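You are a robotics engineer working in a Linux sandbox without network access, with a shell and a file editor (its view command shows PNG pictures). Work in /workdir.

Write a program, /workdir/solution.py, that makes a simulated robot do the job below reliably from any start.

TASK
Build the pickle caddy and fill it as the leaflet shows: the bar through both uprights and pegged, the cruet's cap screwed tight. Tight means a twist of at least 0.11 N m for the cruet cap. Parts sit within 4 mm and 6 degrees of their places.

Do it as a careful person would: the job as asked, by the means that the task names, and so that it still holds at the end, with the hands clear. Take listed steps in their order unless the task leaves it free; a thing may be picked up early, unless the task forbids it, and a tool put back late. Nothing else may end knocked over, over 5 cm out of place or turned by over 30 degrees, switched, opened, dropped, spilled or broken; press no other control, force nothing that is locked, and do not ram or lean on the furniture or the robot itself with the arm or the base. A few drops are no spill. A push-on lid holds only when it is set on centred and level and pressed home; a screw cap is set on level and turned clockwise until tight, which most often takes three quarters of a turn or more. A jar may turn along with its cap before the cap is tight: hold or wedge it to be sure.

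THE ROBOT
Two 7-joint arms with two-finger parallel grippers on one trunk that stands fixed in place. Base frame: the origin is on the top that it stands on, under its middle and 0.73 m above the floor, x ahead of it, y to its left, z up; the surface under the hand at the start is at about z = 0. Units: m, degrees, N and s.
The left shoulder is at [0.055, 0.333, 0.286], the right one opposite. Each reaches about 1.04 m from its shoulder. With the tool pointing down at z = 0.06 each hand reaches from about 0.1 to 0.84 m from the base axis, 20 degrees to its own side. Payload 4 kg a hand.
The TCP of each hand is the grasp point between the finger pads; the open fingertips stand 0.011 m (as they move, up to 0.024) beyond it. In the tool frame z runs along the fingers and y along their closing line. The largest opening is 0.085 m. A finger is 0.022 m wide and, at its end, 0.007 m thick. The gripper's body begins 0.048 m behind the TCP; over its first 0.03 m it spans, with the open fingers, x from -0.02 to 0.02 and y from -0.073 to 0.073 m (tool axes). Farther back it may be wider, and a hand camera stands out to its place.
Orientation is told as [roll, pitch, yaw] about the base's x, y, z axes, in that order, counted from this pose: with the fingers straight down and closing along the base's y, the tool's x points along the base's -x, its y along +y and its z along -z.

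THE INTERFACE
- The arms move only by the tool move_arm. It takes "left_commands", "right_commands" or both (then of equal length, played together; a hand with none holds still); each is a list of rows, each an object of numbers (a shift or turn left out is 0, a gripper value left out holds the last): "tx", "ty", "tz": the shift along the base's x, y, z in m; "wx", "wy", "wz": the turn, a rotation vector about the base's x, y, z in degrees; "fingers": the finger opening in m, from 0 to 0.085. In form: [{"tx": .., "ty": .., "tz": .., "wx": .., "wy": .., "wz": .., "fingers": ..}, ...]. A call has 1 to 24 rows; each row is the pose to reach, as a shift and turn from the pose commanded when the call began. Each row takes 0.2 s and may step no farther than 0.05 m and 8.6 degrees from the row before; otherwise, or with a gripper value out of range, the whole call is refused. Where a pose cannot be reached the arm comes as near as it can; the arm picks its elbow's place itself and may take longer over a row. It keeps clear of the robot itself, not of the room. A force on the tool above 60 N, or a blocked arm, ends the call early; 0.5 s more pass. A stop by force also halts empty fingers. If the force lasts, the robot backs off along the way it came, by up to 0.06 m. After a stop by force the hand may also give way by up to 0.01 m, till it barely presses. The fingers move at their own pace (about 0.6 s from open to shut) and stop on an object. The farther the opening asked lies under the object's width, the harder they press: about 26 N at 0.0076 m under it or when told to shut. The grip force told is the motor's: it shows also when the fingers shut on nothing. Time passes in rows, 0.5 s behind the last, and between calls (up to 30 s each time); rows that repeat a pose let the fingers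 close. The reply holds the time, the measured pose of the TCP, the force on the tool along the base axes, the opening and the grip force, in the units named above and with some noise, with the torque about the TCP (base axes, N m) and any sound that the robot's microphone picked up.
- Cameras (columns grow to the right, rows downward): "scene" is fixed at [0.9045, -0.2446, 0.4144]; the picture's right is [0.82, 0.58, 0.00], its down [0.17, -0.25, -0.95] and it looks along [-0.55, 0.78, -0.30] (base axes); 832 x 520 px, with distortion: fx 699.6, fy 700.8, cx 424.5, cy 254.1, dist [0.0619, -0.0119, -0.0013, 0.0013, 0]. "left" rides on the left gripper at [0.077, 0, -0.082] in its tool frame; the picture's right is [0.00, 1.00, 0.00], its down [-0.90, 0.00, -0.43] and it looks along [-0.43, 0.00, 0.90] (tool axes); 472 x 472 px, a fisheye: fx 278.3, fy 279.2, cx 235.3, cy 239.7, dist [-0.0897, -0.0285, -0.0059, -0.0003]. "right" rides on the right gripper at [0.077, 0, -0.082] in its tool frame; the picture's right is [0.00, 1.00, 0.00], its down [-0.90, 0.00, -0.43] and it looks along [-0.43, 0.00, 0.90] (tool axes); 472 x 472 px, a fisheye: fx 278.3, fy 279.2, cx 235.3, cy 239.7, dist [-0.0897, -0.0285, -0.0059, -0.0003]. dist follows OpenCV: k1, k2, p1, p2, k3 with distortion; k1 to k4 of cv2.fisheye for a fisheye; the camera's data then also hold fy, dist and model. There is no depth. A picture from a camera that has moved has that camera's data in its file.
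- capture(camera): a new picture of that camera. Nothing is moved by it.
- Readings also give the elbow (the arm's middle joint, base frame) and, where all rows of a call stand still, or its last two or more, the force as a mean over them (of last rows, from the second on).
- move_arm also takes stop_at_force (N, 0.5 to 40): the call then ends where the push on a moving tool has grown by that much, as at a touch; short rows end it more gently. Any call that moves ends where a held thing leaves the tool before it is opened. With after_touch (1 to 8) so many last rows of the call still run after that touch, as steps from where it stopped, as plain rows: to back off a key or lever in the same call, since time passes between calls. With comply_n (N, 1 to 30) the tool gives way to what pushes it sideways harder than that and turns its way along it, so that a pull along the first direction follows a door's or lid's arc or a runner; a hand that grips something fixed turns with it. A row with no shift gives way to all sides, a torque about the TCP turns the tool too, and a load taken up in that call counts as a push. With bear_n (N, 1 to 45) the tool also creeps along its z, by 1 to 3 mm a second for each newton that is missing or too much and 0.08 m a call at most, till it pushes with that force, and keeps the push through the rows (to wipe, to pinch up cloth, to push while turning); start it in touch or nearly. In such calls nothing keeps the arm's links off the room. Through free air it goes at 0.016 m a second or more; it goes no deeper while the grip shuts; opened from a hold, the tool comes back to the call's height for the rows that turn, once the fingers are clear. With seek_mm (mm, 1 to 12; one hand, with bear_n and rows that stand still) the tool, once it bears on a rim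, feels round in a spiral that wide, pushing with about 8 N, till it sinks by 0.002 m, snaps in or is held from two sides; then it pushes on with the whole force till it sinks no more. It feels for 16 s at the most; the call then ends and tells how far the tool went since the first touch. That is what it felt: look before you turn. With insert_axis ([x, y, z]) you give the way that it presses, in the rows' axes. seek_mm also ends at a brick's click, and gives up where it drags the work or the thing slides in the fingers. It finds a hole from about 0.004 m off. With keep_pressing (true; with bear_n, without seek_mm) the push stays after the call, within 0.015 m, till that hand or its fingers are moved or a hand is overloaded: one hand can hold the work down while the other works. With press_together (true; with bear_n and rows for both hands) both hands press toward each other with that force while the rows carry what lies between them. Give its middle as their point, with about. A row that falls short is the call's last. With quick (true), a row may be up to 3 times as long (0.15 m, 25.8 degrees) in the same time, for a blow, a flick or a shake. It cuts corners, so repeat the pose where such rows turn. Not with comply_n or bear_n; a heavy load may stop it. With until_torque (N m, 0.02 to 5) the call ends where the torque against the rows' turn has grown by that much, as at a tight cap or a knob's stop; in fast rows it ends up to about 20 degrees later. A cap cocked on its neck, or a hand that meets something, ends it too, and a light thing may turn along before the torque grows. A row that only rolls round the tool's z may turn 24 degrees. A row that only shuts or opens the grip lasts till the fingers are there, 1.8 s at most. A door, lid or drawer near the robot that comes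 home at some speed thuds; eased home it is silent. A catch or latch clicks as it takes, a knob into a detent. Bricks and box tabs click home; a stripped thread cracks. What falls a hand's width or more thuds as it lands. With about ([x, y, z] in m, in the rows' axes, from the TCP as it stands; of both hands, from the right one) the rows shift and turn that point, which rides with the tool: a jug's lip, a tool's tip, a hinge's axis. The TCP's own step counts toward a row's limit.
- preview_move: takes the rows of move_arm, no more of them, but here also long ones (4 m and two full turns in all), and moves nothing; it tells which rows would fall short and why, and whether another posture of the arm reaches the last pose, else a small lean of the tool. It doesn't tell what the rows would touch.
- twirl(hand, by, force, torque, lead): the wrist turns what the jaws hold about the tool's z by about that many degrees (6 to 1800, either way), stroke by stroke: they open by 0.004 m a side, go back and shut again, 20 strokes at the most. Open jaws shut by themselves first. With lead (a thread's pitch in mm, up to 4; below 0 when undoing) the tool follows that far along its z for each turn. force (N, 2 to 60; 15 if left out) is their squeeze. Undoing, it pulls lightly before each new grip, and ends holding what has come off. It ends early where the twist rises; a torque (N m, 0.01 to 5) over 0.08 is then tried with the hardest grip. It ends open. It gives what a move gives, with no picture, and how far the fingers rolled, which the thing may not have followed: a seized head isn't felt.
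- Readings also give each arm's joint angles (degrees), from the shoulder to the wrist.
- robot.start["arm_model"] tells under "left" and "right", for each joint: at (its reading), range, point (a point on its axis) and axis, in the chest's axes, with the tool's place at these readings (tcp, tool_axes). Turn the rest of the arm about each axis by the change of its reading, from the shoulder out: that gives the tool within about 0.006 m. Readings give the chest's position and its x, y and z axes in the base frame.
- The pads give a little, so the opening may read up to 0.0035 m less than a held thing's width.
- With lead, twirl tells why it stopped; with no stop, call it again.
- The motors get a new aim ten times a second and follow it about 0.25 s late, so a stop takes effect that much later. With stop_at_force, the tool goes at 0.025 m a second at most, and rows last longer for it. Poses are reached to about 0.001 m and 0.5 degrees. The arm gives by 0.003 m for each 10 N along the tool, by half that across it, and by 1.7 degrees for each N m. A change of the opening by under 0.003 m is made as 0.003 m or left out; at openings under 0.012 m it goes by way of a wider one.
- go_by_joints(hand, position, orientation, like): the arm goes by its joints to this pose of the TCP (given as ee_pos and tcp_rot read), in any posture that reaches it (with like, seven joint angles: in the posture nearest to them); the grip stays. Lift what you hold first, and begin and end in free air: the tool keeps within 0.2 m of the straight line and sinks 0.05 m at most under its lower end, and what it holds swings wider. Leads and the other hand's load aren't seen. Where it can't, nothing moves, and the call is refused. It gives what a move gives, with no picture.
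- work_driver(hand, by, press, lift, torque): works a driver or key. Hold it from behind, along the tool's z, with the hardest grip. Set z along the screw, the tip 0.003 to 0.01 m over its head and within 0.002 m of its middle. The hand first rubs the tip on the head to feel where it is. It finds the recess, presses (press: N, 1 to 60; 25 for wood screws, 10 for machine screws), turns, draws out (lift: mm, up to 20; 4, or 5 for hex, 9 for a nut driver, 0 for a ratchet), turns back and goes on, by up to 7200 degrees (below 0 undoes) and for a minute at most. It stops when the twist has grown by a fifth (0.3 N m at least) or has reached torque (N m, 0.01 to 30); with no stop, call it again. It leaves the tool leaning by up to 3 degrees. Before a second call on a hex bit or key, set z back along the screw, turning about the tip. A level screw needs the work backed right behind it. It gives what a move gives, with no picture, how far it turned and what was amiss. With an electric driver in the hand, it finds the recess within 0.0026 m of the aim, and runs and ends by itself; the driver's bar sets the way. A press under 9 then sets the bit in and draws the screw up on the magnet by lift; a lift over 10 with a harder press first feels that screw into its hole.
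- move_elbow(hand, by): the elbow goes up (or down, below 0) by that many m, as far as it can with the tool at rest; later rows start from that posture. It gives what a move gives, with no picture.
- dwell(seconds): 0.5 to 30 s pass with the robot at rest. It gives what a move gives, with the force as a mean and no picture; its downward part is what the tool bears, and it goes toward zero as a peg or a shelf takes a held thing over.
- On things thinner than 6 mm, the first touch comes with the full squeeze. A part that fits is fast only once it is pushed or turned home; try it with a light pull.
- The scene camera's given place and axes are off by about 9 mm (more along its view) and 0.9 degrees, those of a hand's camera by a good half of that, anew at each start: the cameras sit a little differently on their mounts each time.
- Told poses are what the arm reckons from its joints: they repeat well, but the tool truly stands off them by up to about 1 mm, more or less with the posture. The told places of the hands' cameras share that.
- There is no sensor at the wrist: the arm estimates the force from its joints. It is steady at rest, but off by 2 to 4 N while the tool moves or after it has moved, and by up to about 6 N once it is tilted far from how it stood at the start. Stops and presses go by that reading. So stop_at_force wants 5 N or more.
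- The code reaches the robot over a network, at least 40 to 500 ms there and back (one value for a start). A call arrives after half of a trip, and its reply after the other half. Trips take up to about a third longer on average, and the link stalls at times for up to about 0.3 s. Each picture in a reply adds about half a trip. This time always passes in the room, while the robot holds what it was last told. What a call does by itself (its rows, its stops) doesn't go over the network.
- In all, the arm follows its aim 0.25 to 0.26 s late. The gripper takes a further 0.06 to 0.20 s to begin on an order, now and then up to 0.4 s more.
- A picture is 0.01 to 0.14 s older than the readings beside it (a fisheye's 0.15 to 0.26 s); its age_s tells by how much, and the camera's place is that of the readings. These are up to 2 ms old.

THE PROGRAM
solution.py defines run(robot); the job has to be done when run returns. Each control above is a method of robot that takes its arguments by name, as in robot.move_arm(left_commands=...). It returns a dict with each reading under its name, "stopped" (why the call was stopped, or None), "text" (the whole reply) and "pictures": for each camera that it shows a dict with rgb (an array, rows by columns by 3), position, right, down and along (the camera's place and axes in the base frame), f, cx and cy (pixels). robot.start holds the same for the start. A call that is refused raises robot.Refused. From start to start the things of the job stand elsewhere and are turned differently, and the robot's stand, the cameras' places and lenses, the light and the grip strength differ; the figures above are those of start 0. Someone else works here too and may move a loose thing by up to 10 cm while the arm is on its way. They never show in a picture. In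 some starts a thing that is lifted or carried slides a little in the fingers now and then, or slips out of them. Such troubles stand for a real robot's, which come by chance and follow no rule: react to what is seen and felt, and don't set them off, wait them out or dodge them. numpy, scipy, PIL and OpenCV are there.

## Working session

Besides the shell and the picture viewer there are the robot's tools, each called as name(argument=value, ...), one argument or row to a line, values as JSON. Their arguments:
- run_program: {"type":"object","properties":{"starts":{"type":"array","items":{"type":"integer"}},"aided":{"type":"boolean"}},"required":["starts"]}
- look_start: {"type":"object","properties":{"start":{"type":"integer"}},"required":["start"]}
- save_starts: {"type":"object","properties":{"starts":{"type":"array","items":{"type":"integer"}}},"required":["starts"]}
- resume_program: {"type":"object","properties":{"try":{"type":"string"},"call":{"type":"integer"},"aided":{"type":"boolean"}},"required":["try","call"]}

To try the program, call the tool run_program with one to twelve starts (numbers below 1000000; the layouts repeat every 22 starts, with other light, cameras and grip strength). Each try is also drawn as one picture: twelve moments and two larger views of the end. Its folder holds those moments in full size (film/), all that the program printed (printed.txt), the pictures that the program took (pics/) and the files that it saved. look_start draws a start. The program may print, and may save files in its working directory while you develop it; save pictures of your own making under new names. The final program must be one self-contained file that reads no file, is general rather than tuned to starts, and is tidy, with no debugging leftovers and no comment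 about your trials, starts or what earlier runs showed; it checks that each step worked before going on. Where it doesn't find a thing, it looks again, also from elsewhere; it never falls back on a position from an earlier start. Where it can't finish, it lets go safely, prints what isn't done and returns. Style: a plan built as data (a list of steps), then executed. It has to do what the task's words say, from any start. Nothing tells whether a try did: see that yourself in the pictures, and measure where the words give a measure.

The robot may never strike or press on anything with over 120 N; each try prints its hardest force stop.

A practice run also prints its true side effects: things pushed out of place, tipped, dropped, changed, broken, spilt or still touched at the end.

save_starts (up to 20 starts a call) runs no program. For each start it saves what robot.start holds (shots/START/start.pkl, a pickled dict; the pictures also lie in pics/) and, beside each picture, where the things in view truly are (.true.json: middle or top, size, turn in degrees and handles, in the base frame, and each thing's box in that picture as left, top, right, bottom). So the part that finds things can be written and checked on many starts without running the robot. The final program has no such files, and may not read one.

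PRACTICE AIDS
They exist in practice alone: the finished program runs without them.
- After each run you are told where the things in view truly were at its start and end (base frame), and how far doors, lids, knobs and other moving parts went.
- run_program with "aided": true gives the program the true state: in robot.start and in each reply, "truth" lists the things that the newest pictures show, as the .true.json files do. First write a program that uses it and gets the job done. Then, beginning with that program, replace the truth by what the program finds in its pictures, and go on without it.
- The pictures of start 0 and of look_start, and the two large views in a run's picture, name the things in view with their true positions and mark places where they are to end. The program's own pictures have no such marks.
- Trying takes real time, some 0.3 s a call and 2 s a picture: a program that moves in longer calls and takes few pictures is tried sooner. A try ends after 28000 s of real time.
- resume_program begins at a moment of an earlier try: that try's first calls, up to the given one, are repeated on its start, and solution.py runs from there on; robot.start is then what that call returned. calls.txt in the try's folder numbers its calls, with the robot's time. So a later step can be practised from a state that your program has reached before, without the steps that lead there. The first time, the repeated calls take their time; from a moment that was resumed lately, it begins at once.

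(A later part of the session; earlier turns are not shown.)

```bash
cd /workdir; cat src/70_steps.py
```

```text
# ---------------------------------------------------------------- putting a part into its seat

HOVER = 8 * MM
NUDGES = np.array([(0, 0), (0, 0), (1.7, 0), (-1.7, 0), (0, 1.7), (0, -1.7), (3.4, 0), (-3.4, 0)]) * MM


@dataclass
class Step:
    """What is done with a part: its place (mm) on another part, how deep (mm) that lies, and the push home (N)."""
    action: callable
    part: str
    on: str
    place: tuple
    depth: float = 0.0
    push: float = 0.0

    def seat(self, worker):
        return worker.things[self.on].pose @ frame(np.multiply(self.place, MM))


def see_bar(worker, views, lengthwise):
    """Fits the bar, which lies loose in the windows and may have slid so far (mm) along them."""
    bar = worker.things["bar"]
    belief = Belief(bar.pose, (lengthwise, 1, 0.01), (0.01, 0.01, 0.3), bar.pose[:3, :3])
    fit(bar, views, belief, worker.others(bar), (5, 3, 2, 2))
    worker.note_seat(bar)


def aim(worker, step):
    """After a fresh look: the tool's pose that has the load in its seat."""
    view = worker.look_at_base() if step.on in PARTS else worker.look()
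    worker.check_load(view)
    if step.on == "bar":
        see_bar(worker, [view], 0.01)  # the peg hides the end of the bar, so only its sides tell
    return worker.tool_for(step.seat(worker))


def insert(worker, step):
    """Lowers the load into its seat; where it lands on the rim, it tries again a little to the side."""
    depth = step.depth * MM
    for ahead, aside in NUDGES:
        for _ in range(2):
            goal = aim(worker, step)
            offset = worker.arm.pose[:3, 3] - goal[:3, 3]
            if norm(offset[:2]) < 6 * MM and offset[2] > depth + 2 * MM:
                break
            worker.travel(shifted(goal, (depth + HOVER) * Z))
        goal = shifted(goal, ahead * np.cross(Z, goal[:3, 1]) + aside * goal[:3, 1])
        worker.move(shifted(goal, (depth + 3 * MM) * Z), 5 * MM, stop_at_force=TOUCH + 2)
        worker.move(shifted(goal, -2 * MM * Z), 2 * MM, stop_at_force=TOUCH)
        deep_enough = max((depth - worker.slide) / 2, 3 * MM)
        if deep_enough < worker.arm.pose[2, 3] - goal[2, 3] < depth - 3 * MM:
            worker.move(shifted(goal, -2 * MM * Z), 2 * MM, stop_at_force=TOUCH)
        if worker.arm.pose[2, 3] - goal[2, 3] < deep_enough:
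            return
        worker.move(shifted(goal, (depth + HOVER) * Z), 10 * MM)
    raise Trouble(f"the {step.part} did not go into its seat")


def lies_at(thing, pose):
    """Whether the thing is at the pose, or a little deeper, as a cap is that has been turned."""
    seated = thing.at(aligned(thing, pose))
    offset, angle = thing.centre - seated.centre, gap_between(seated.pose, thing.pose)[1]
    return norm(offset[:2]) < 3 * MM and -9 * MM < offset[2] < 3 * MM and angle < 5 * DEG


def is_seated(worker, step, views):
    """Whether the views show the part in its seat."""
    thing = worker.things[step.part]
    thing.pose = aligned(thing, step.seat(worker))
    seen = thing.at(thing.pose)
    score = fit(seen, views, Belief(thing.pose, (0.5, 0.5, 0.5), (0.5, 0.5, 0.5)), worker.others(thing))
    return score >= 0.33 and lies_at(seen, thing.pose)


def check_seat(worker, step):
    """Makes sure that the part is in its seat; in doubt it looks from other sides."""
    thing = worker.things[step.part]
    worker.seats.pop(step.part, None)
    if not (is_seated(worker, step, [worker.look_at_base()]) or is_seated(worker, step, worker.look_at(thing))):
        raise Trouble(f"the {thing.name} does not sit in its seat")
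    worker.note_seat(thing)


def bring(worker, step, views):
    worker.fetch(worker.things[step.part], views, step.seat(worker), step.depth * MM + SAG)
    insert(worker, step)
    if step.push:
        worker.press(step.push, [worker.arm.pose] * 4)
    worker.ease_off()
    worker.let_go()


def stand_in_rack(worker, thing, rack, views):
    """Stands a part that has fallen over in its rack again. A peg's is square, so the handier way round will do."""
    def ways_in(pose):
        rests = itertools.islice(worker.better_rests(thing), 12)
        return sum(bool(find_hold(thing.at(rest), [pose], worker.others(thing), GRIPS[PEG])) for rest in rests)

    if thing.solid is PEG:
        pose = worker.things[rack].pose
        worker.things[rack].pose = max((pose, pose @ frame(rotation=turn(90 * DEG * Z))), key=ways_in)
    bring(worker, Step(bring, thing.name, rack, (0, 0, 0), depth=16), views)


def put_in(worker, step):
    """Puts the part into its seat."""
    views, rack = worker.inspect(step.part), f"rack of {step.part}"
    thing = worker.things[step.part]
    if lies_at(thing, step.seat(worker)):
        worker.note_seat(thing)
        return
    if rack in worker.things and tilt_of(thing.pose) > 45 * DEG:
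        stand_in_rack(worker, thing, rack, views)
        views = worker.inspect(step.part)
    bring(worker, step, views)
    check_seat(worker, step)


# ---------------------------------------------------------------- screwing the cap on

THREAD_LENGTH, THREAD_PITCH = 6.5 * MM, 3 * MM
CAP_GRIP = Grip((0, 0, 9), 5, 32)
TIGHT = 0.125
WEDGES = np.radians([9, 12, 12, 12, 12, 12, 12, 12])


def wedged(worker, tool, wedge):
    """The pose of a tool that holds the cap, once it has leant the cruet outward in its well by that angle."""
    return turned(tool, turn(-wedge * worker.base.pose[:3, 0]), worker.things["cruet"].pose[:3, 3] + 9 * MM * Z)


def free_stroke(worker, cap_pose):
    """The tool's pose on the cap from which it can turn farthest clockwise, and how far."""
    def cost_of(tool):
        return strain(tool) if gaps(hand_points(tool, 42 * MM), others).min() > 3 * MM else np.inf

    others = [thing for thing in worker.things.values() if thing.name not in ("cap", "cruet")]
    step, tools = 5, [frame(cap_pose[:3, 3]) @ CAP_GRIP.tool(-spin, 0) for spin in range(0, 360, 5)]
    costs = [max(cost_of(tool), cost_of(wedged(worker, tool, WEDGES.max()))) for tool in tools]
    offers = [(np.roll(costs, -first)[:count + 1].max() - count / 2, first, count)
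              for first in range(len(tools)) for count in range(6, 19)]
    cost, first, count = min(offers)
    if cost == np.inf:
        raise Trouble("there is no room to turn the cap")
    return tools[first], count * step * DEG


def turn_cap(worker, start, angle, push, wedge=0.0):
    """One stroke: takes the cap, bears on it and turns it clockwise; gives the twist that it bore at the end.

    Bearing down keeps the cruet from turning along, and leaning it by the wedge jams it in its well.
    """
    arm, cap = worker.arm, worker.things["cap"]

    def grasp():
        return frame(carry(cap.pose, CAP_GRIP.tool(0, 0)[:3, 3]), start[:3, :3])

    worker.move(grasp(), 10 * MM)
    if not worker.see_base([worker.look()]):
        worker.find_base()
        worker.travel(backed(grasp(), 35 * MM))
    worker.move(grasp(), 10 * MM)
    worker.close_on(cap, CAP_GRIP)
    worker.note_seat(cap)
    worker.move(shifted(wedged(worker, arm.pose, wedge), -0.3 * MM * push * Z))
    worker.press(push, [arm.pose] * 2 + line(arm.pose, arm.pose @ frame(rotation=turn(angle * Z))))
    loaded = arm.torque[2]
    worker.ease_off()
    twist = loaded - arm.torque[2]
    if wedge:
        worker.move(wedged(worker, arm.pose, -wedge))
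    worker.let_go(0)
    return twist


def screw_on(worker, step):
    """Sets the cap on, runs it down its thread, and tightens it till three strokes have met the full twist."""
    def risen(rise):
        return replace(step, place=np.add(step.place, max(rise, 0) / MM * Z))

    def note_cap(rise):
        worker.things[step.part].pose = risen(rise).seat(worker)
        worker.note_seat(worker.things[step.part])

    def known_rise():
        return worker.things[step.part].pose[2, 3] - step.seat(worker)[2, 3]

    if step.part in worker.seats:
        check_seat(worker, risen(known_rise()))
    else:
        put_in(worker, replace(risen(THREAD_LENGTH), push=TOUCH))
    rise, twists = known_rise(), []
    start, angle = free_stroke(worker, step.seat(worker))
    worker.travel(backed(start, 40 * MM), 42 * MM)
    while rise > 0.7 * MM:
        turn_cap(worker, start, angle, 9)
        rise -= THREAD_PITCH * angle / (2 * np.pi)
        note_cap(rise)
    for wedge in WEDGES:
        twists.append(turn_cap(worker, start, min(angle, 45 * DEG), step.push, wedge))
        note_cap(0)
        if sum(twist >= TIGHT for twist in twists) == 3:
            break
    worker.move(backed(worker.arm.pose, APPROACH), 15 * MM)
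    check_seat(worker, step)
    if max(twists) < TIGHT:
        print("not done: the cap is screwed down, but was not felt to be tight")


# ---------------------------------------------------------------- threading the bar

BAR_END, OUTER_FACE, INNER_FACE = 125 * MM, 93 * MM, 83 * MM
BALANCED = BAR_END - SLOT_X * MM
BAR_GRIP = Grip((24, 0, 0), 5, 16, (180,))
HALF_TURN = frame(rotation=turn(np.pi * Z))
WINDOW_NUDGES = np.array([(0, 0), (0, 1.5), (0, -1.5), (1.5, 0), (-1.5, 0), (0, 3), (0, -3), (1.5, 1.5), (-1.5, -1.5),
                          (-1.5, 1.5), (1.5, -1.5), (0, 4.5), (0, -4.5)]) * MM


def window_line(worker, direction):
    """The pose midway between the two windows whose x runs through them, about in that direction."""
    middle = worker.base.pose @ frame((6 + WINDOW_Z) * MM * Z)
    return middle if middle[:3, 0] @ direction > 0 else middle @ HALF_TURN


def bar_with_tip_at(worker, direction, tip):
    return window_line(worker, direction) @ frame((tip - BAR_END) * X)


def tip_place(worker, direction):
    """How far along the line of the windows the bar's leading end is."""
    return local(window_line(worker, direction), worker.things["bar"].centre)[0] + BAR_END


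def enter_window(worker, direction, face):
    """Pushes the bar's tip into the window in that face; where it butts, it tries again a little off."""
    for aside, up in WINDOW_NUDGES:
        view = worker.look()
        worker.see_base([view])
        worker.check_load(view)
        pivot = window_line(worker, direction) @ frame((face - 2 * SLOT_X * MM) * X)
        nudge = swing(pivot[:3, 0], pivot[:3, :3] @ (2 * SLOT_X * MM, aside, up))
        bars = [bar_with_tip_at(worker, direction, face + depth * MM) for depth in (-6, -3, 16)]
        before, near, within = (worker.tool_for(turned(bar, nudge, pivot[:3, 3])) for bar in bars)
        worker.move(before, 10 * MM)
        worker.move(near)
        worker.move(within, 2 * MM, stop_at_force=6)
        worker.see_base([worker.look()])
        if tip_place(worker, direction) > face + 12.5 * MM:
            worker.note_seat(worker.load)
            return True
        worker.move(shifted(worker.arm.pose, -14 * MM * pivot[:3, 0]), 4 * MM)
    return False


def slide_bar(worker, direction, tip):
    """Slides the bar along the windows till its tip is there."""
    for _ in range(3):
        goal = worker.tool_for(bar_with_tip_at(worker, direction, tip))
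        worker.move(goal, 5 * MM, stop_at_force=9)
        worker.see_base([worker.look()])
        if abs(tip_place(worker, direction) - tip) < 1.2 * MM:
            return


def rest_bar(worker):
    """Leaves the bar lying on the sills."""
    bar = worker.load
    worker.move(shifted(worker.arm.pose, -0.5 * MM * Z))
    worker.note_seat(bar)
    worker.let_go()


def ways_to_thread(worker, pose):
    """The ways to bring the bar from that pose to a window: the hold, the bar's pose for it and the direction."""
    bar, ways = worker.things["bar"], []
    others = worker.others(bar)
    for lying, direction in itertools.product((pose, pose @ HALF_TURN), np.outer((1, -1), worker.base.pose[:3, 0])):
        entry = bar_with_tip_at(worker, direction, -OUTER_FACE - 8 * MM)
        room = gaps(carry(entry @ frame(-10 * MM * X), BAR.skin), others).min()
        hold = room > 8 * MM and find_hold(bar.at(lying), [entry], others, [BAR_GRIP], worker.failed_takes, 32)
        if hold and strain(shifted(hold.leave, 135 * MM * direction)) < np.inf:
            ways.append((hold, lying, direction))
    return sorted(ways, key=lambda way: way[0].cost)


def start_bar(worker):
    """Takes the bar from the table and pushes it through the first window till it balances there."""
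    for _ in range(3):
        views, bar = worker.inspect("bar"), worker.things["bar"]
        ways = ways_to_thread(worker, bar.pose)
        if ways:
            break
        worker.set_right(bar, views, lambda pose: ways_to_thread(worker, pose))
    else:
        raise Trouble("there is no way to bring the bar to a window")
    hold, bar.pose, direction = ways[0]
    worker.take(bar, hold, views)
    worker.carry_to(hold.leave)
    worker.look_at_base()
    worker.travel(worker.tool_for(bar_with_tip_at(worker, direction, -OUTER_FACE - 8 * MM)))
    if not enter_window(worker, direction, -OUTER_FACE):
        raise Trouble("the bar does not go into the first window")
    slide_bar(worker, direction, BALANCED)
    rest_bar(worker)


def find_resting_bar(worker):
    """Fits the bar in the windows, where it may have tipped either way and slid along; gives the views."""
    bar = worker.things["bar"]
    views = worker.look_at(bar)
    worker.see_base(views)
    windows, others = aligned(bar, window_line(worker, X)), worker.others(bar)

    def trial(slid, pitch):
        along, leeway = local(windows, bar.centre)[0] + slid * MM, 2 if pitch else 0.01
        sill, resting = carry(windows, np.sign(along) * SLOT_X * MM * X), windows @ frame((along, 0, -0.5 * MM))
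        seen = bar.at(turned(resting, turn(pitch * DEG * resting[:3, 1]), sill))
        belief = Belief(seen.pose, (3, 0.2, 0.01), (0.01, leeway, 3), seen.pose[:3, :3], sill)
        score = fit(seen, views, belief, others, (9, 6, 4, 2.5, 2))
        return score - 0.03 * leeway - 0.1 * bool(slid) - 0.15 * wrong_marks(seen, views, others), seen.pose

    score, pose = best(trial(slid, pitch) for slid in range(-42, 43, 7) for pitch in (0, -5, 5))
    if score < 0.35:
        del worker.seats["bar"]
        raise Trouble("the bar is no longer in the window")
    bar.pose = pose
    worker.note_seat(bar)
    return views


def centre_bar(worker, views):
    """Takes the bar between the uprights and slides it on through the second window to the middle."""
    bar = worker.things["bar"]
    direction = worker.base.centre - bar.centre
    direction, goal = window_line(worker, direction)[:3, 0], aligned(bar, window_line(worker, direction))
    along = local(bar.pose, (bar.centre + goal[:3, 3]) / 2)[0] / MM
    grips = [Grip((along, 0, 0), 5, 16, (0,)), Grip((-along, 0, 0), 5, 16, (180,))]
    hold = find_hold(bar, [goal], worker.others(bar), grips, worker.failed_takes, 20)
    if not hold:
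        raise Trouble("the bar cannot be reached between the uprights")
    worker.take(bar, hold, views)
    worker.note_seat(bar)
    through = tip_place(worker, direction) > OUTER_FACE
    if not through:
        worker.move(worker.tool_for(bar_with_tip_at(worker, direction, tip_place(worker, direction))), 3 * MM)
        slide_bar(worker, direction, INNER_FACE - 8 * MM)
        through = enter_window(worker, direction, INNER_FACE)
    slide_bar(worker, direction, BAR_END if through else BALANCED)
    rest_bar(worker)


def thread_bar(worker, step):
    if step.part not in worker.seats:
        start_bar(worker)
    for _ in range(5):
        views, bar, seat = find_resting_bar(worker), worker.things[step.part], step.seat(worker)
        if norm(bar.centre - seat[:3, 3]) < 2 * MM:
            bar.pose = aligned(bar.at(seat), bar.pose)
            worker.note_seat(bar)
            return
        centre_bar(worker, views)
    raise Trouble("the bar does not come to the middle")


def put_peg_in(worker, step):
    """Looks closely at the end of the bar, which has to stand out far enough, and puts the peg into the hole there."""
    for _ in range(3):
        views = worker.look_at(Thing("peg", PEG, pose=step.seat(worker)))
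        worker.see_base(views)
        see_bar(worker, views, 3)
        if abs(worker.seats["bar"][0, 3]) < 2.8 * MM:
            break
        centre_bar(worker, views)
    put_in(worker, step)


# ---------------------------------------------------------------- the job, in the leaflet's order

PLAN = [
    Step(put_in, "upright 1", "base", (-SLOT_X, 0, 6), depth=18, push=14),
    Step(put_in, "upright 2", "base", (SLOT_X, 0, 6), depth=18, push=14),
    Step(put_in, "white crock", "base", (*WELLS["white crock"][:2], 6), depth=18, push=10),
    Step(put_in, "blue crock", "base", (*WELLS["blue crock"][:2], 6), depth=18, push=10),
    Step(put_in, "white lid", "white crock", (0, 0, 46), depth=6, push=30),
    Step(put_in, "blue lid", "blue crock", (0, 0, 46), depth=6, push=30),
    Step(put_in, "cruet", "base", (*WELLS["cruet"][:2], 6), depth=18, push=10),
    Step(screw_on, "cap", "cruet", (0, 0, 62), depth=5.5, push=13),
    Step(put_in, "shaker", "base", (*WELLS["shaker"][:2], 6), depth=18, push=10),
    Step(thread_bar, "bar", "base", (0, 0, 130)),
    Step(put_peg_in, "peg 1", "bar", (-PEG_X, 0, -14), depth=22),
    Step(put_peg_in, "peg 2", "bar", (PEG_X, 0, -14), depth=22),
]


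def carry_out(worker, step, tries=8):
    """Does one step, starting it afresh after a trouble; tells whether it is done."""
    worker.failed_takes.clear()
    for attempt in range(tries):
        try:
            if attempt:
                worker.recover()
            worker.find_strays()
            step.action(worker, step)
            return True
        except (Trouble, worker.robot.Refused) as trouble:
            print(f"{step.part}: {trouble}")
    return False


def review(worker):
    """Looks the caddy over; gives the steps whose parts have left their seats. A part vouches for what it sits on."""
    views, undone, vouched = worker.find_base(), [], {step.on for step in PLAN}
    for step in (step for step in PLAN if step.part not in vouched):
        if not (is_seated(worker, step, views) or is_seated(worker, step, worker.look_at(worker.things[step.part]))):
            del worker.seats[step.part]
            undone.append(step)
    return undone


def run(robot):
    worker, to_do = Worker(robot), list(PLAN)
    try:
        worker.survey()
        for _ in range(2):
            while to_do and carry_out(worker, to_do[0]):
                to_do.pop(0)
            if to_do:
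                break
            to_do = review(worker)
            if not to_do:
                break
    except (Trouble, robot.Refused) as trouble:
        print(trouble)
    worker.withdraw()
    print("not done: " + ", ".join(step.part for step in to_do) if to_do else "the caddy is built and filled")
```

```bash
cd /workdir; cat src/60_work.py
```

```text
# ---------------------------------------------------------------- looking, taking and leaving

WORK_AREA = np.array([[0.03, 0.06], [0.68, 1.24]])
SURVEY = [frame((x, y, z), tool_axes(yaw * DEG, lean * DEG * X)) for x, y, z, yaw, lean in (
    (0.30, 0.85, 0.28, -10, 0), (0.33, 0.62, 0.28, -20, 0), (0.33, 0.40, 0.28, -90, 0),
    (0.34, 0.22, 0.28, -110, 0), (0.37, 0.40, 0.28, -180, 0), (0.36, 0.64, 0.28, -180, 0),
    (0.34, 0.86, 0.28, -180, 0), (0.28, 0.95, 0.26, -260, 15))]
SEARCH_ORDER = ("upright 1", "upright 2", "bar", "shaker", "cruet", "blue lid", "blue crock", "white crock",
                "white lid", "cap", "peg 1", "peg 2")
GLIMPSED, SEEN, WELL_SEEN = 0.2, 0.42, 0.62
HELPER_PARKED = frame((0.40, 0.22, 0.33), tool_axes(0))
HELPER_POSTURE = [18, 7, 0, 95, 0, 78, 162]
CRAMPED, HELPER_REACH = 0.135, 0.79


def overlooks(point):
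    """Tool poses from which the camera looks down on the point from three sides."""
    turns = [tool_axes(heading(point - SHOULDER) - np.pi + roll * DEG) for roll in (-110, -5, 100)]
    return [frame(point - 0.05 * axes[:, 0] + 0.22 * Z, axes) for axes in turns]


class Worker(Hand):
    """The left hand with its camera, what it knows of the room, and the right hand as its helper."""

    def __init__(self, robot):
        super().__init__(robot, "left")
        self.robot, self.mount, self.helper = robot, Mount(), Hand(robot, "right")
        self.things = {"table": Thing("table", TABLE, pose=frame(2 * X)),
                       "column": Thing("column", COLUMN, pose=frame(SHOULDER * (1, 1, 0))),
                       "right column": Thing("column", COLUMN, pose=frame(SHOULDER * (1, -1, 0)))}
        self.strays, self.failed_takes = set(), []

    @property
    def base(self):
        return self.things["base"]

    def note_seat(self, thing):
        """Remembers where the thing sits on the base, so that it moves along with the base."""
        self.seats[thing.name] = inverse(self.base.pose) @ thing.pose

    def note_rack(self, thing):
        """Remembers the rack that the thing stands in, if it does."""
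        if thing.solid in RACKS and tilt_of(thing.pose) < 10 * DEG and thing.pose[2, 3] < BOARD_TOP + 3 * MM:
            place = frame((*thing.pose[:2, 3], BOARD_TOP), turn(heading(thing.pose[:3, 0]) * Z))
            self.things[f"rack of {thing.name}"] = Thing("rack", RACKS[thing.solid], pose=place)

    # ---- looking

    def look(self):
        """Takes a picture, and notes which loose parts it does not show where they were."""
        self.arm.rest()
        self.follow()
        picture = self.robot.capture(camera="left")["pictures"]["left"]
        view = View(picture, self.arm.pose, self.arm.opening, self.mount)
        loose = [thing for thing in self.others(self.load) if thing.name in set(SEARCH_ORDER) - set(self.seats)]
        self.strays.update(thing.name for thing in loose if missing(thing, view, self.others(thing)))
        return view

    def look_from(self, tools):
        views = []
        for tool in tools:
            self.travel(tool)
            views.append(self.look())
        return views

    def look_at(self, thing):
        return self.look_from(viewpoints(thing, self.others(thing), self.arm.opening, self.arm.pose))

    def area(self, around=None, reach=140 * MM):
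        """The part of the table that is worth searching, all of it or about a point."""
        area = np.minimum(WORK_AREA, (self.things["table"].pose[0, 3], np.inf))
        return area if around is None else np.clip(around[:2] + [[-reach], [reach]], *area)

    def find(self, thing, views, enough, count=3):
        """Searches the table for the thing and keeps its pose if it fits well enough."""
        results = search(thing, views, self.others(thing), self.area(), count)
        if not results or results[0][0] < enough:
            return False
        thing.pose = results[0][1]
        self.things[thing.name] = thing
        return True

    def learn_mount(self, base, views):
        """Fits the base and the camera's mount together, from several first guesses at the mount."""
        def trial(x, y):
            seen, self.mount.offset = base.at(base.pose), frame((x * MM, y * MM, 0))
            score = fit(seen, views, at_rest(seen), (), (14, 10, 7, 5, 3, 2, 2), self.mount)
            return score, seen.pose, self.mount.offset

        _, base.pose, self.mount.offset = best(trial(x, y) for x in (0, -8, 8) for y in (0, -8, 8))

    def survey(self):
        """Looks over the table, learns how the camera sits, and finds the board and the parts."""
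        self.helper.move(HELPER_PARKED)
        self.arm.set_opening(WIDE_OPEN)
        views = self.look_from(SURVEY)
        board, base = Thing("board", BOARD, "black"), Thing("base", *PARTS["base"])
        if not all(self.find(thing, views, 0.05, 1) for thing in (board, base)):
            raise Trouble("the board and the base are not to be seen")
        close = self.look_from(overlooks(base.centre))
        self.learn_mount(base, close)
        base.pose = match(base, close, [board])[1]
        views += close
        board.pose = match(board, views, [base])[1]
        self.things["table"].pose = frame(table_edge(views, board) * X)
        self.things["leaflet"] = Thing("leaflet", LEAFLET_STAND, pose=leaflet_pose(views, board))
        for name in SEARCH_ORDER:
            self.find(Thing(name, *PARTS[name]), views, GLIMPSED)
        for solid in RACKS:  # of two like parts, each goes to the end of the base that is nearer to it
            twins = [thing for thing in self.things.values() if thing.solid is solid]
            poses = sorted((twin.pose for twin in twins), key=lambda pose: local(base.pose, pose[:3, 3])[0])
            for twin, pose in zip(twins, poses):
                twin.pose = pose
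                self.note_rack(twin)
        fit(base, views, at_rest(base), self.others(base), (4, 3, 2, 2), self.mount)

    def locate(self, thing, views):
        """Fits the thing in close views: where it was believed to be, or else nearby."""
        def likelier(plain, odd):
            """An odd pose has to differ from a plain one, and to fit much better."""
            skin = thing.solid.skin
            apart = norm(carry(aligned(thing.at(plain[1]), odd[1]), skin) - carry(plain[1], skin)).max()
            return odd if apart > 2.5 * MM and odd[0] > max(plain[0] + 0.15, SEEN) else plain

        def distance(pose):
            return norm(thing.at(pose).centre - thing.centre)

        others, loose = self.others(thing), thing.at(thing.pose)
        loose_score = fit(loose, views, Belief(thing.pose, (4, 4, 4), (6, 6, 6)), others)
        loose_score -= 0.25 * wrong_marks(loose, views, others)
        score, pose = likelier(match(thing, views, others), (loose_score, loose.pose))
        if score < WELL_SEEN:
            results = [(score, pose)] + search(thing, views, others, self.area(thing.centre), 2, True)
            if norm(thing.centre - self.base.centre) < 0.25:
                results += search_base(thing, views, others, self.base)
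            score, pose = max(results, key=lambda found: found[0] - 0.7 * distance(found[1]))
        if score < WELL_SEEN:
            score, pose = likelier((score, pose), tumbled(thing.at(pose), views, others))
        if score >= GLIMPSED:
            thing.pose = pose
        return score

    def likely_poses(self, thing):
        """Where to look for the thing: where it is believed to be, then where a search of the whole table points."""
        if thing.pose is not None:
            yield thing.pose
        self.travel(SURVEY[0], WIDE_OPEN)
        results = search(thing, self.look_from(SURVEY), self.others(thing), self.area(), 5)
        yield from (pose for score, pose in results[:3] if score >= GLIMPSED)

    def inspect(self, name):
        """Finds a part from close by; gives the views."""
        thing = self.things.get(name) or Thing(name, *PARTS[name])
        for pose in self.likely_poses(thing):
            thing.pose, self.things[name] = pose, thing
            for _ in range(2):
                believed, views = thing.centre, self.look_at(thing)
                if views and self.locate(thing, views) >= SEEN and norm(thing.centre - believed) < 40 * MM:
                    self.strays.discard(name)
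                    return views
        raise Trouble(f"the {name} is not to be seen")

    def find_strays(self):
        """Looks for the parts that have left their places, so that the hand keeps clear of them."""
        for name in sorted(self.strays - set(self.seats)):
            thing = self.things[name]
            views = self.look_at(thing)
            if views:
                self.locate(thing, views)
        self.strays.clear()

    def see_base(self, views):
        """Fits the base anew, and with it all that has been put into it; tells whether it was seen."""
        base, others = self.base, self.others(self.base)

        def trial(shift, yaw):
            thing = base.at(shifted(turned(base.pose, turn(yaw * DEG * Z), base.centre), shift))
            return fit(thing, views, at_rest(thing), others, (7, 4, 2.5, 2)), thing.pose

        score, pose = trial(0, 0)
        if score < 0.72:
            nearby = [trial(8 * MM * level(way), yaw) for way in spread(0, 2 * np.pi, 61 * DEG) for yaw in (-3, 3)]
            nearby += [trial(way * along * MM * base.pose[:3, 0], 0) for along in range(8, 48, 7) for way in (-1, 1)]
            score, pose = best([(score, pose)] + nearby)
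        if score >= 0.45:
            self.move_base(pose)
        return score >= 0.45

    def move_base(self, pose):
        self.base.pose = pose
        for name, seat in self.seats.items():
            if self.things[name] is not self.load:
                self.things[name].pose = pose @ seat

    def find_base(self):
        """Rises and looks down on the base, searching round about if it has gone; gives the views."""
        base = self.base
        self.move(shifted(self.arm.pose, max(0.24 - self.arm.pose[2, 3], 0) * Z), 25 * MM)
        views = self.look_from(overlooks(base.centre))
        if not self.see_base(views):
            others = [other for other in self.others(base) if other.name not in self.seats]
            for _, pose in search(base, views, others, self.area(base.centre, 250 * MM), 1):
                self.move_base(aligned(base, pose))
            if not self.see_base(views):
                raise Trouble("the base is not to be seen")
        return views

    def look_at_base(self):
        """A view that shows the base: from where the hand is, or else from above."""
        view = self.look()
        return view if self.see_base([view]) else self.find_base()[-1]

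    def see_load(self, view):
        """Fits the load in the fingers; tells whether it was seen there. If not, it is taken to hang far down."""
        load, others, closing = self.load, self.others(self.load), view.tool[:3, 1]
        taken, across = view.tool @ self.as_taken, unit(np.cross(closing, Z))
        pinch = carry(taken, np.multiply(self.grip.point, MM))
        axes = np.column_stack([across, closing, np.cross(across, closing)])

        def trial(slide, swung):
            thing = load.at(shifted(turned(taken, turn(swung * DEG * closing), pinch), -slide * MM * Z))
            swings = swung or (slide and load.solid is BAR)
            shifts, turns = (0.03, 1, 3) if slide else (1, 1, 0.03), (0.03, 3 if swings else 0.03, 0.1)
            belief = Belief(thing.pose, shifts, turns, axes, pinch)
            return fit(thing, [view], belief, others, (5, 3, 2, 2)) - 0.1 * bool(slide) - 0.2 * bool(swung), thing.pose

        results = [trial(0, 0)]
        if best(results)[0] < 0.6:
            results += [trial(slide, 0) for slide in (3, 7, 11, 15, 19, 24)]
        if best(results)[0] < 0.35:
            results += [trial(slide, swung) for slide in (0, 4, 10) for swung in (-6, 6, -14, 14)]
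        score, pose = best(results)
        seen = score > 0.25 or load.solid.round
        load.pose = pose if seen else shifted(taken, -35 * MM * Z)
        self.in_hand = inverse(view.tool) @ load.pose
        return seen

    def check_load(self, view):
        if not self.see_load(view):
            raise Trouble(f"the {self.load.name} hangs askew in the fingers")

    # ---- taking and leaving

    def take(self, thing, hold, views):
        """Grips the thing as the hold says, after a last look from just above it."""
        on_thing, others, seen = inverse(thing.pose) @ hold.take, self.others(thing), thing.at(thing.pose)
        self.failed_takes.append(hold.take)
        self.travel(backed(hold.take, APPROACH), hold.grip.opening)
        view = self.look()
        score = fit(seen, [view], at_rest(thing), others)
        if score < 0.25 or norm(np.cross(seen.centre - thing.centre, unit(view.eye - thing.centre))) > 3 * MM:
            self.failed_takes.pop()
            raise Trouble(f"the {thing.name} is no longer where it was")
        fit(thing, views + [view], at_rest(thing), others, (3, 2, 2))
        self.note_rack(thing)
        self.come_down(thing, thing.pose @ on_thing)
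        self.close_on(thing, hold.grip)
        self.failed_takes.pop()

    def free_spots(self, thing, reach):
        """Spots on the board, within that reach of the right shoulder, with room for the thing; the handiest first."""
        board, half_width, offers = self.things["board"], min(thing.solid.high[:2].max(), 40 * MM), []
        others = [other for other in self.others(thing) if other.solid not in (BOARD, TABLE)]
        for x, y in itertools.product(spread(-0.12, 0.11, 20 * MM), spread(-0.33, 0.33, 20 * MM)):
            spot = carry(board.pose, np.array([x, y, BOARD_TOP]))
            room = gaps(spot + np.outer((15, 50, 100), Z) * MM, others, 0.1).min() - half_width
            cost = strain(frame(spot + 50 * MM * Z, tool_axes(heading(spot - SHOULDER) - np.pi)))
            if room > 15 * MM and cost < np.inf and norm(spot[:2] - SHOULDER[:2] * (1, -1)) < reach:
                offers.append((2 * cost - 30 * min(room, 60 * MM) + 2 * norm(spot - thing.centre), spot))
        spots, (count, spacing) = [], (16, 35 * MM) if thing.solid is UPRIGHT else (5, 70 * MM)
        for _, spot in sorted(offers, key=lambda offer: offer[0]):
            if len(spots) < count and all(norm(spot - other) > spacing for other in spots):
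                spots.append(spot)
        return spots

    def better_rests(self, thing, reach=np.inf):
        """Poses on the board from which the thing is easier to take, the best kind first."""
        solid, spots = thing.solid, self.free_spots(thing, reach)
        if solid.round:
            leaning = [[turn(tilt * DEG * level(way * DEG)) for way in range(45, 360, 90)] for tilt in (25, 38, 45)]
            lying = [swing(Z, level(way * DEG)) for way in (-135, -90, 180, -45, 135, 0)]
            kinds = [[np.eye(3)], *leaning, lying] if solid in (LID, CAP) else [[np.eye(3)], lying]
        else:
            face = thing.pose[:3, 2 if solid is BAR else 0]
            flat = swing(face, np.copysign(1, face[2]) * Z) @ thing.pose[:3, :3]
            kinds = [[turn(yaw * Z) @ flat for yaw in np.radians([90, -90, 180, 0, 45, -45, 135, -135])]]
        board = self.things["board"]
        others = [other for other in self.others(thing) if other.solid not in (BOARD, TABLE)]
        for rotations, spot in itertools.product(kinds, spots):
            for pose in settled(solid, np.array(rotations), spot, [board]):
                if gaps(carry(pose, solid.skin), others).min() > 12 * MM:
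                    yield pose

    def put_down(self, goal):
        self.see_load(self.look())
        super().put_down(goal)

    def get_help(self, thing, shallower=0.0):
        """Has the right hand bring the thing into the open, with grips so much (mm) shallower; tells if it could."""
        helper = self.helper
        helper.things = {name: other.at(mirrored(other.pose)) for name, other in self.things.items()}
        twin = helper.things[thing.name]
        goals = map(mirrored, self.better_rests(thing, HELPER_REACH))
        grips = [replace(grip, depth=grip.depth - shallower) for grip in GRIPS[thing.solid]]
        hold = find_hold(twin, goals, helper.others(twin), grips, self.failed_takes)
        if not hold:
            return False
        self.travel(SURVEY[0])
        helper.arm.take_posture(HELPER_PARKED, HELPER_POSTURE)
        self.failed_takes.append(hold.take)
        del helper.things["column"]  # it cannot be passed over, and the robot keeps the hand off it anyway
        try:
            helper.travel(backed(hold.take, APPROACH), hold.grip.opening)
            helper.arm.raise_elbow()
            helper.come_down(twin, hold.take)
            helper.close_on(twin, hold.grip)
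            helper.carry_to(shifted(hold.leave, 25 * MM * Z))
            helper.put_down(hold.goal)
            self.failed_takes.pop()
        finally:
            helper.withdraw()
            helper.travel(HELPER_PARKED)
            thing.pose = mirrored(twin.pose)
        return True

    def drag(self, thing):
        """Bears on the thing with the shut fingers and drags it into the open; tells if it could."""
        found = find_drag(thing, self.others(thing))
        if not found:
            return False
        tool, shift = found
        self.travel(backed(tool, APPROACH), SHUT)
        self.come_down(thing, backed(tool, 8 * MM))
        self.move(shifted(tool, -4 * MM * Z), 2 * MM, stop_at_force=TOUCH)
        self.press(TOUCH, [self.arm.pose] * 2 + line(self.arm.pose, shifted(self.arm.pose, shift), 2.5 * MM))
        self.move(backed(self.arm.pose, APPROACH), 15 * MM)
        thing.pose = shifted(thing.pose, shift)
        return True

    def set_right(self, thing, views, leads_on):
        """Takes a thing that lies awkwardly and sets it down in a pose that leads on, or at least in another."""
        def differs(pose):
            shift, angle = thing.at(pose).centre - thing.centre, angle_between(pose[:3, 2], thing.pose[:3, 2])
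            return norm(shift) > 60 * MM or angle > 60 * DEG

        cramped = norm((thing.centre - SHOULDER)[:2]) < CRAMPED
        if cramped and len(self.failed_takes) < 2 and self.get_help(thing):
            return
        rests = list(self.better_rests(thing))
        goals = itertools.chain(filter(leads_on, rests), filter(differs, rests))
        hold = find_hold(thing, goals, self.others(thing), GRIPS[thing.solid], self.failed_takes)
        if hold:
            self.take(thing, hold, views)
            self.carry_to(shifted(hold.leave, 25 * MM * Z))
            self.put_down(hold.goal)
        elif not (self.get_help(thing) or self.get_help(thing, 2.5) or self.drag(thing)):
            raise Trouble(f"the {thing.name} cannot be reached")

    def fetch(self, thing, views, goal, above):
        """Brings the part to that height above the goal. A round part is first stood up."""
        grips = GRIPS[thing.solid]

        def leads_on(pose):
            if thing.solid in (LID, CAP) or (thing.solid.round and tilt_of(pose) < DEG):
                return True
            target = frame((*thing.at(pose).centre[:2], BOARD_TOP)) if thing.solid.round else goal
            return find_hold(thing.at(pose), [target], self.others(thing), grips)

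        for _ in range(4):
            hold, others = None, self.others(thing)
            if not thing.solid.round:
                hold = find_hold(thing, [goal], others, grips, self.failed_takes)
            elif tilt_of(thing.pose) < 2 * DEG:
                hold = find_hold(thing, [goal], others, grips[:1], self.failed_takes, 0 if thing.solid is CAP else 20)
            if hold:
                self.take(thing, hold, views)
                self.carry_to(shifted(hold.leave, above * Z))
                return
            self.set_right(thing, views, leads_on)
            views = self.inspect(thing.name)
        raise Trouble(f"the {thing.name} could not be set right")
```

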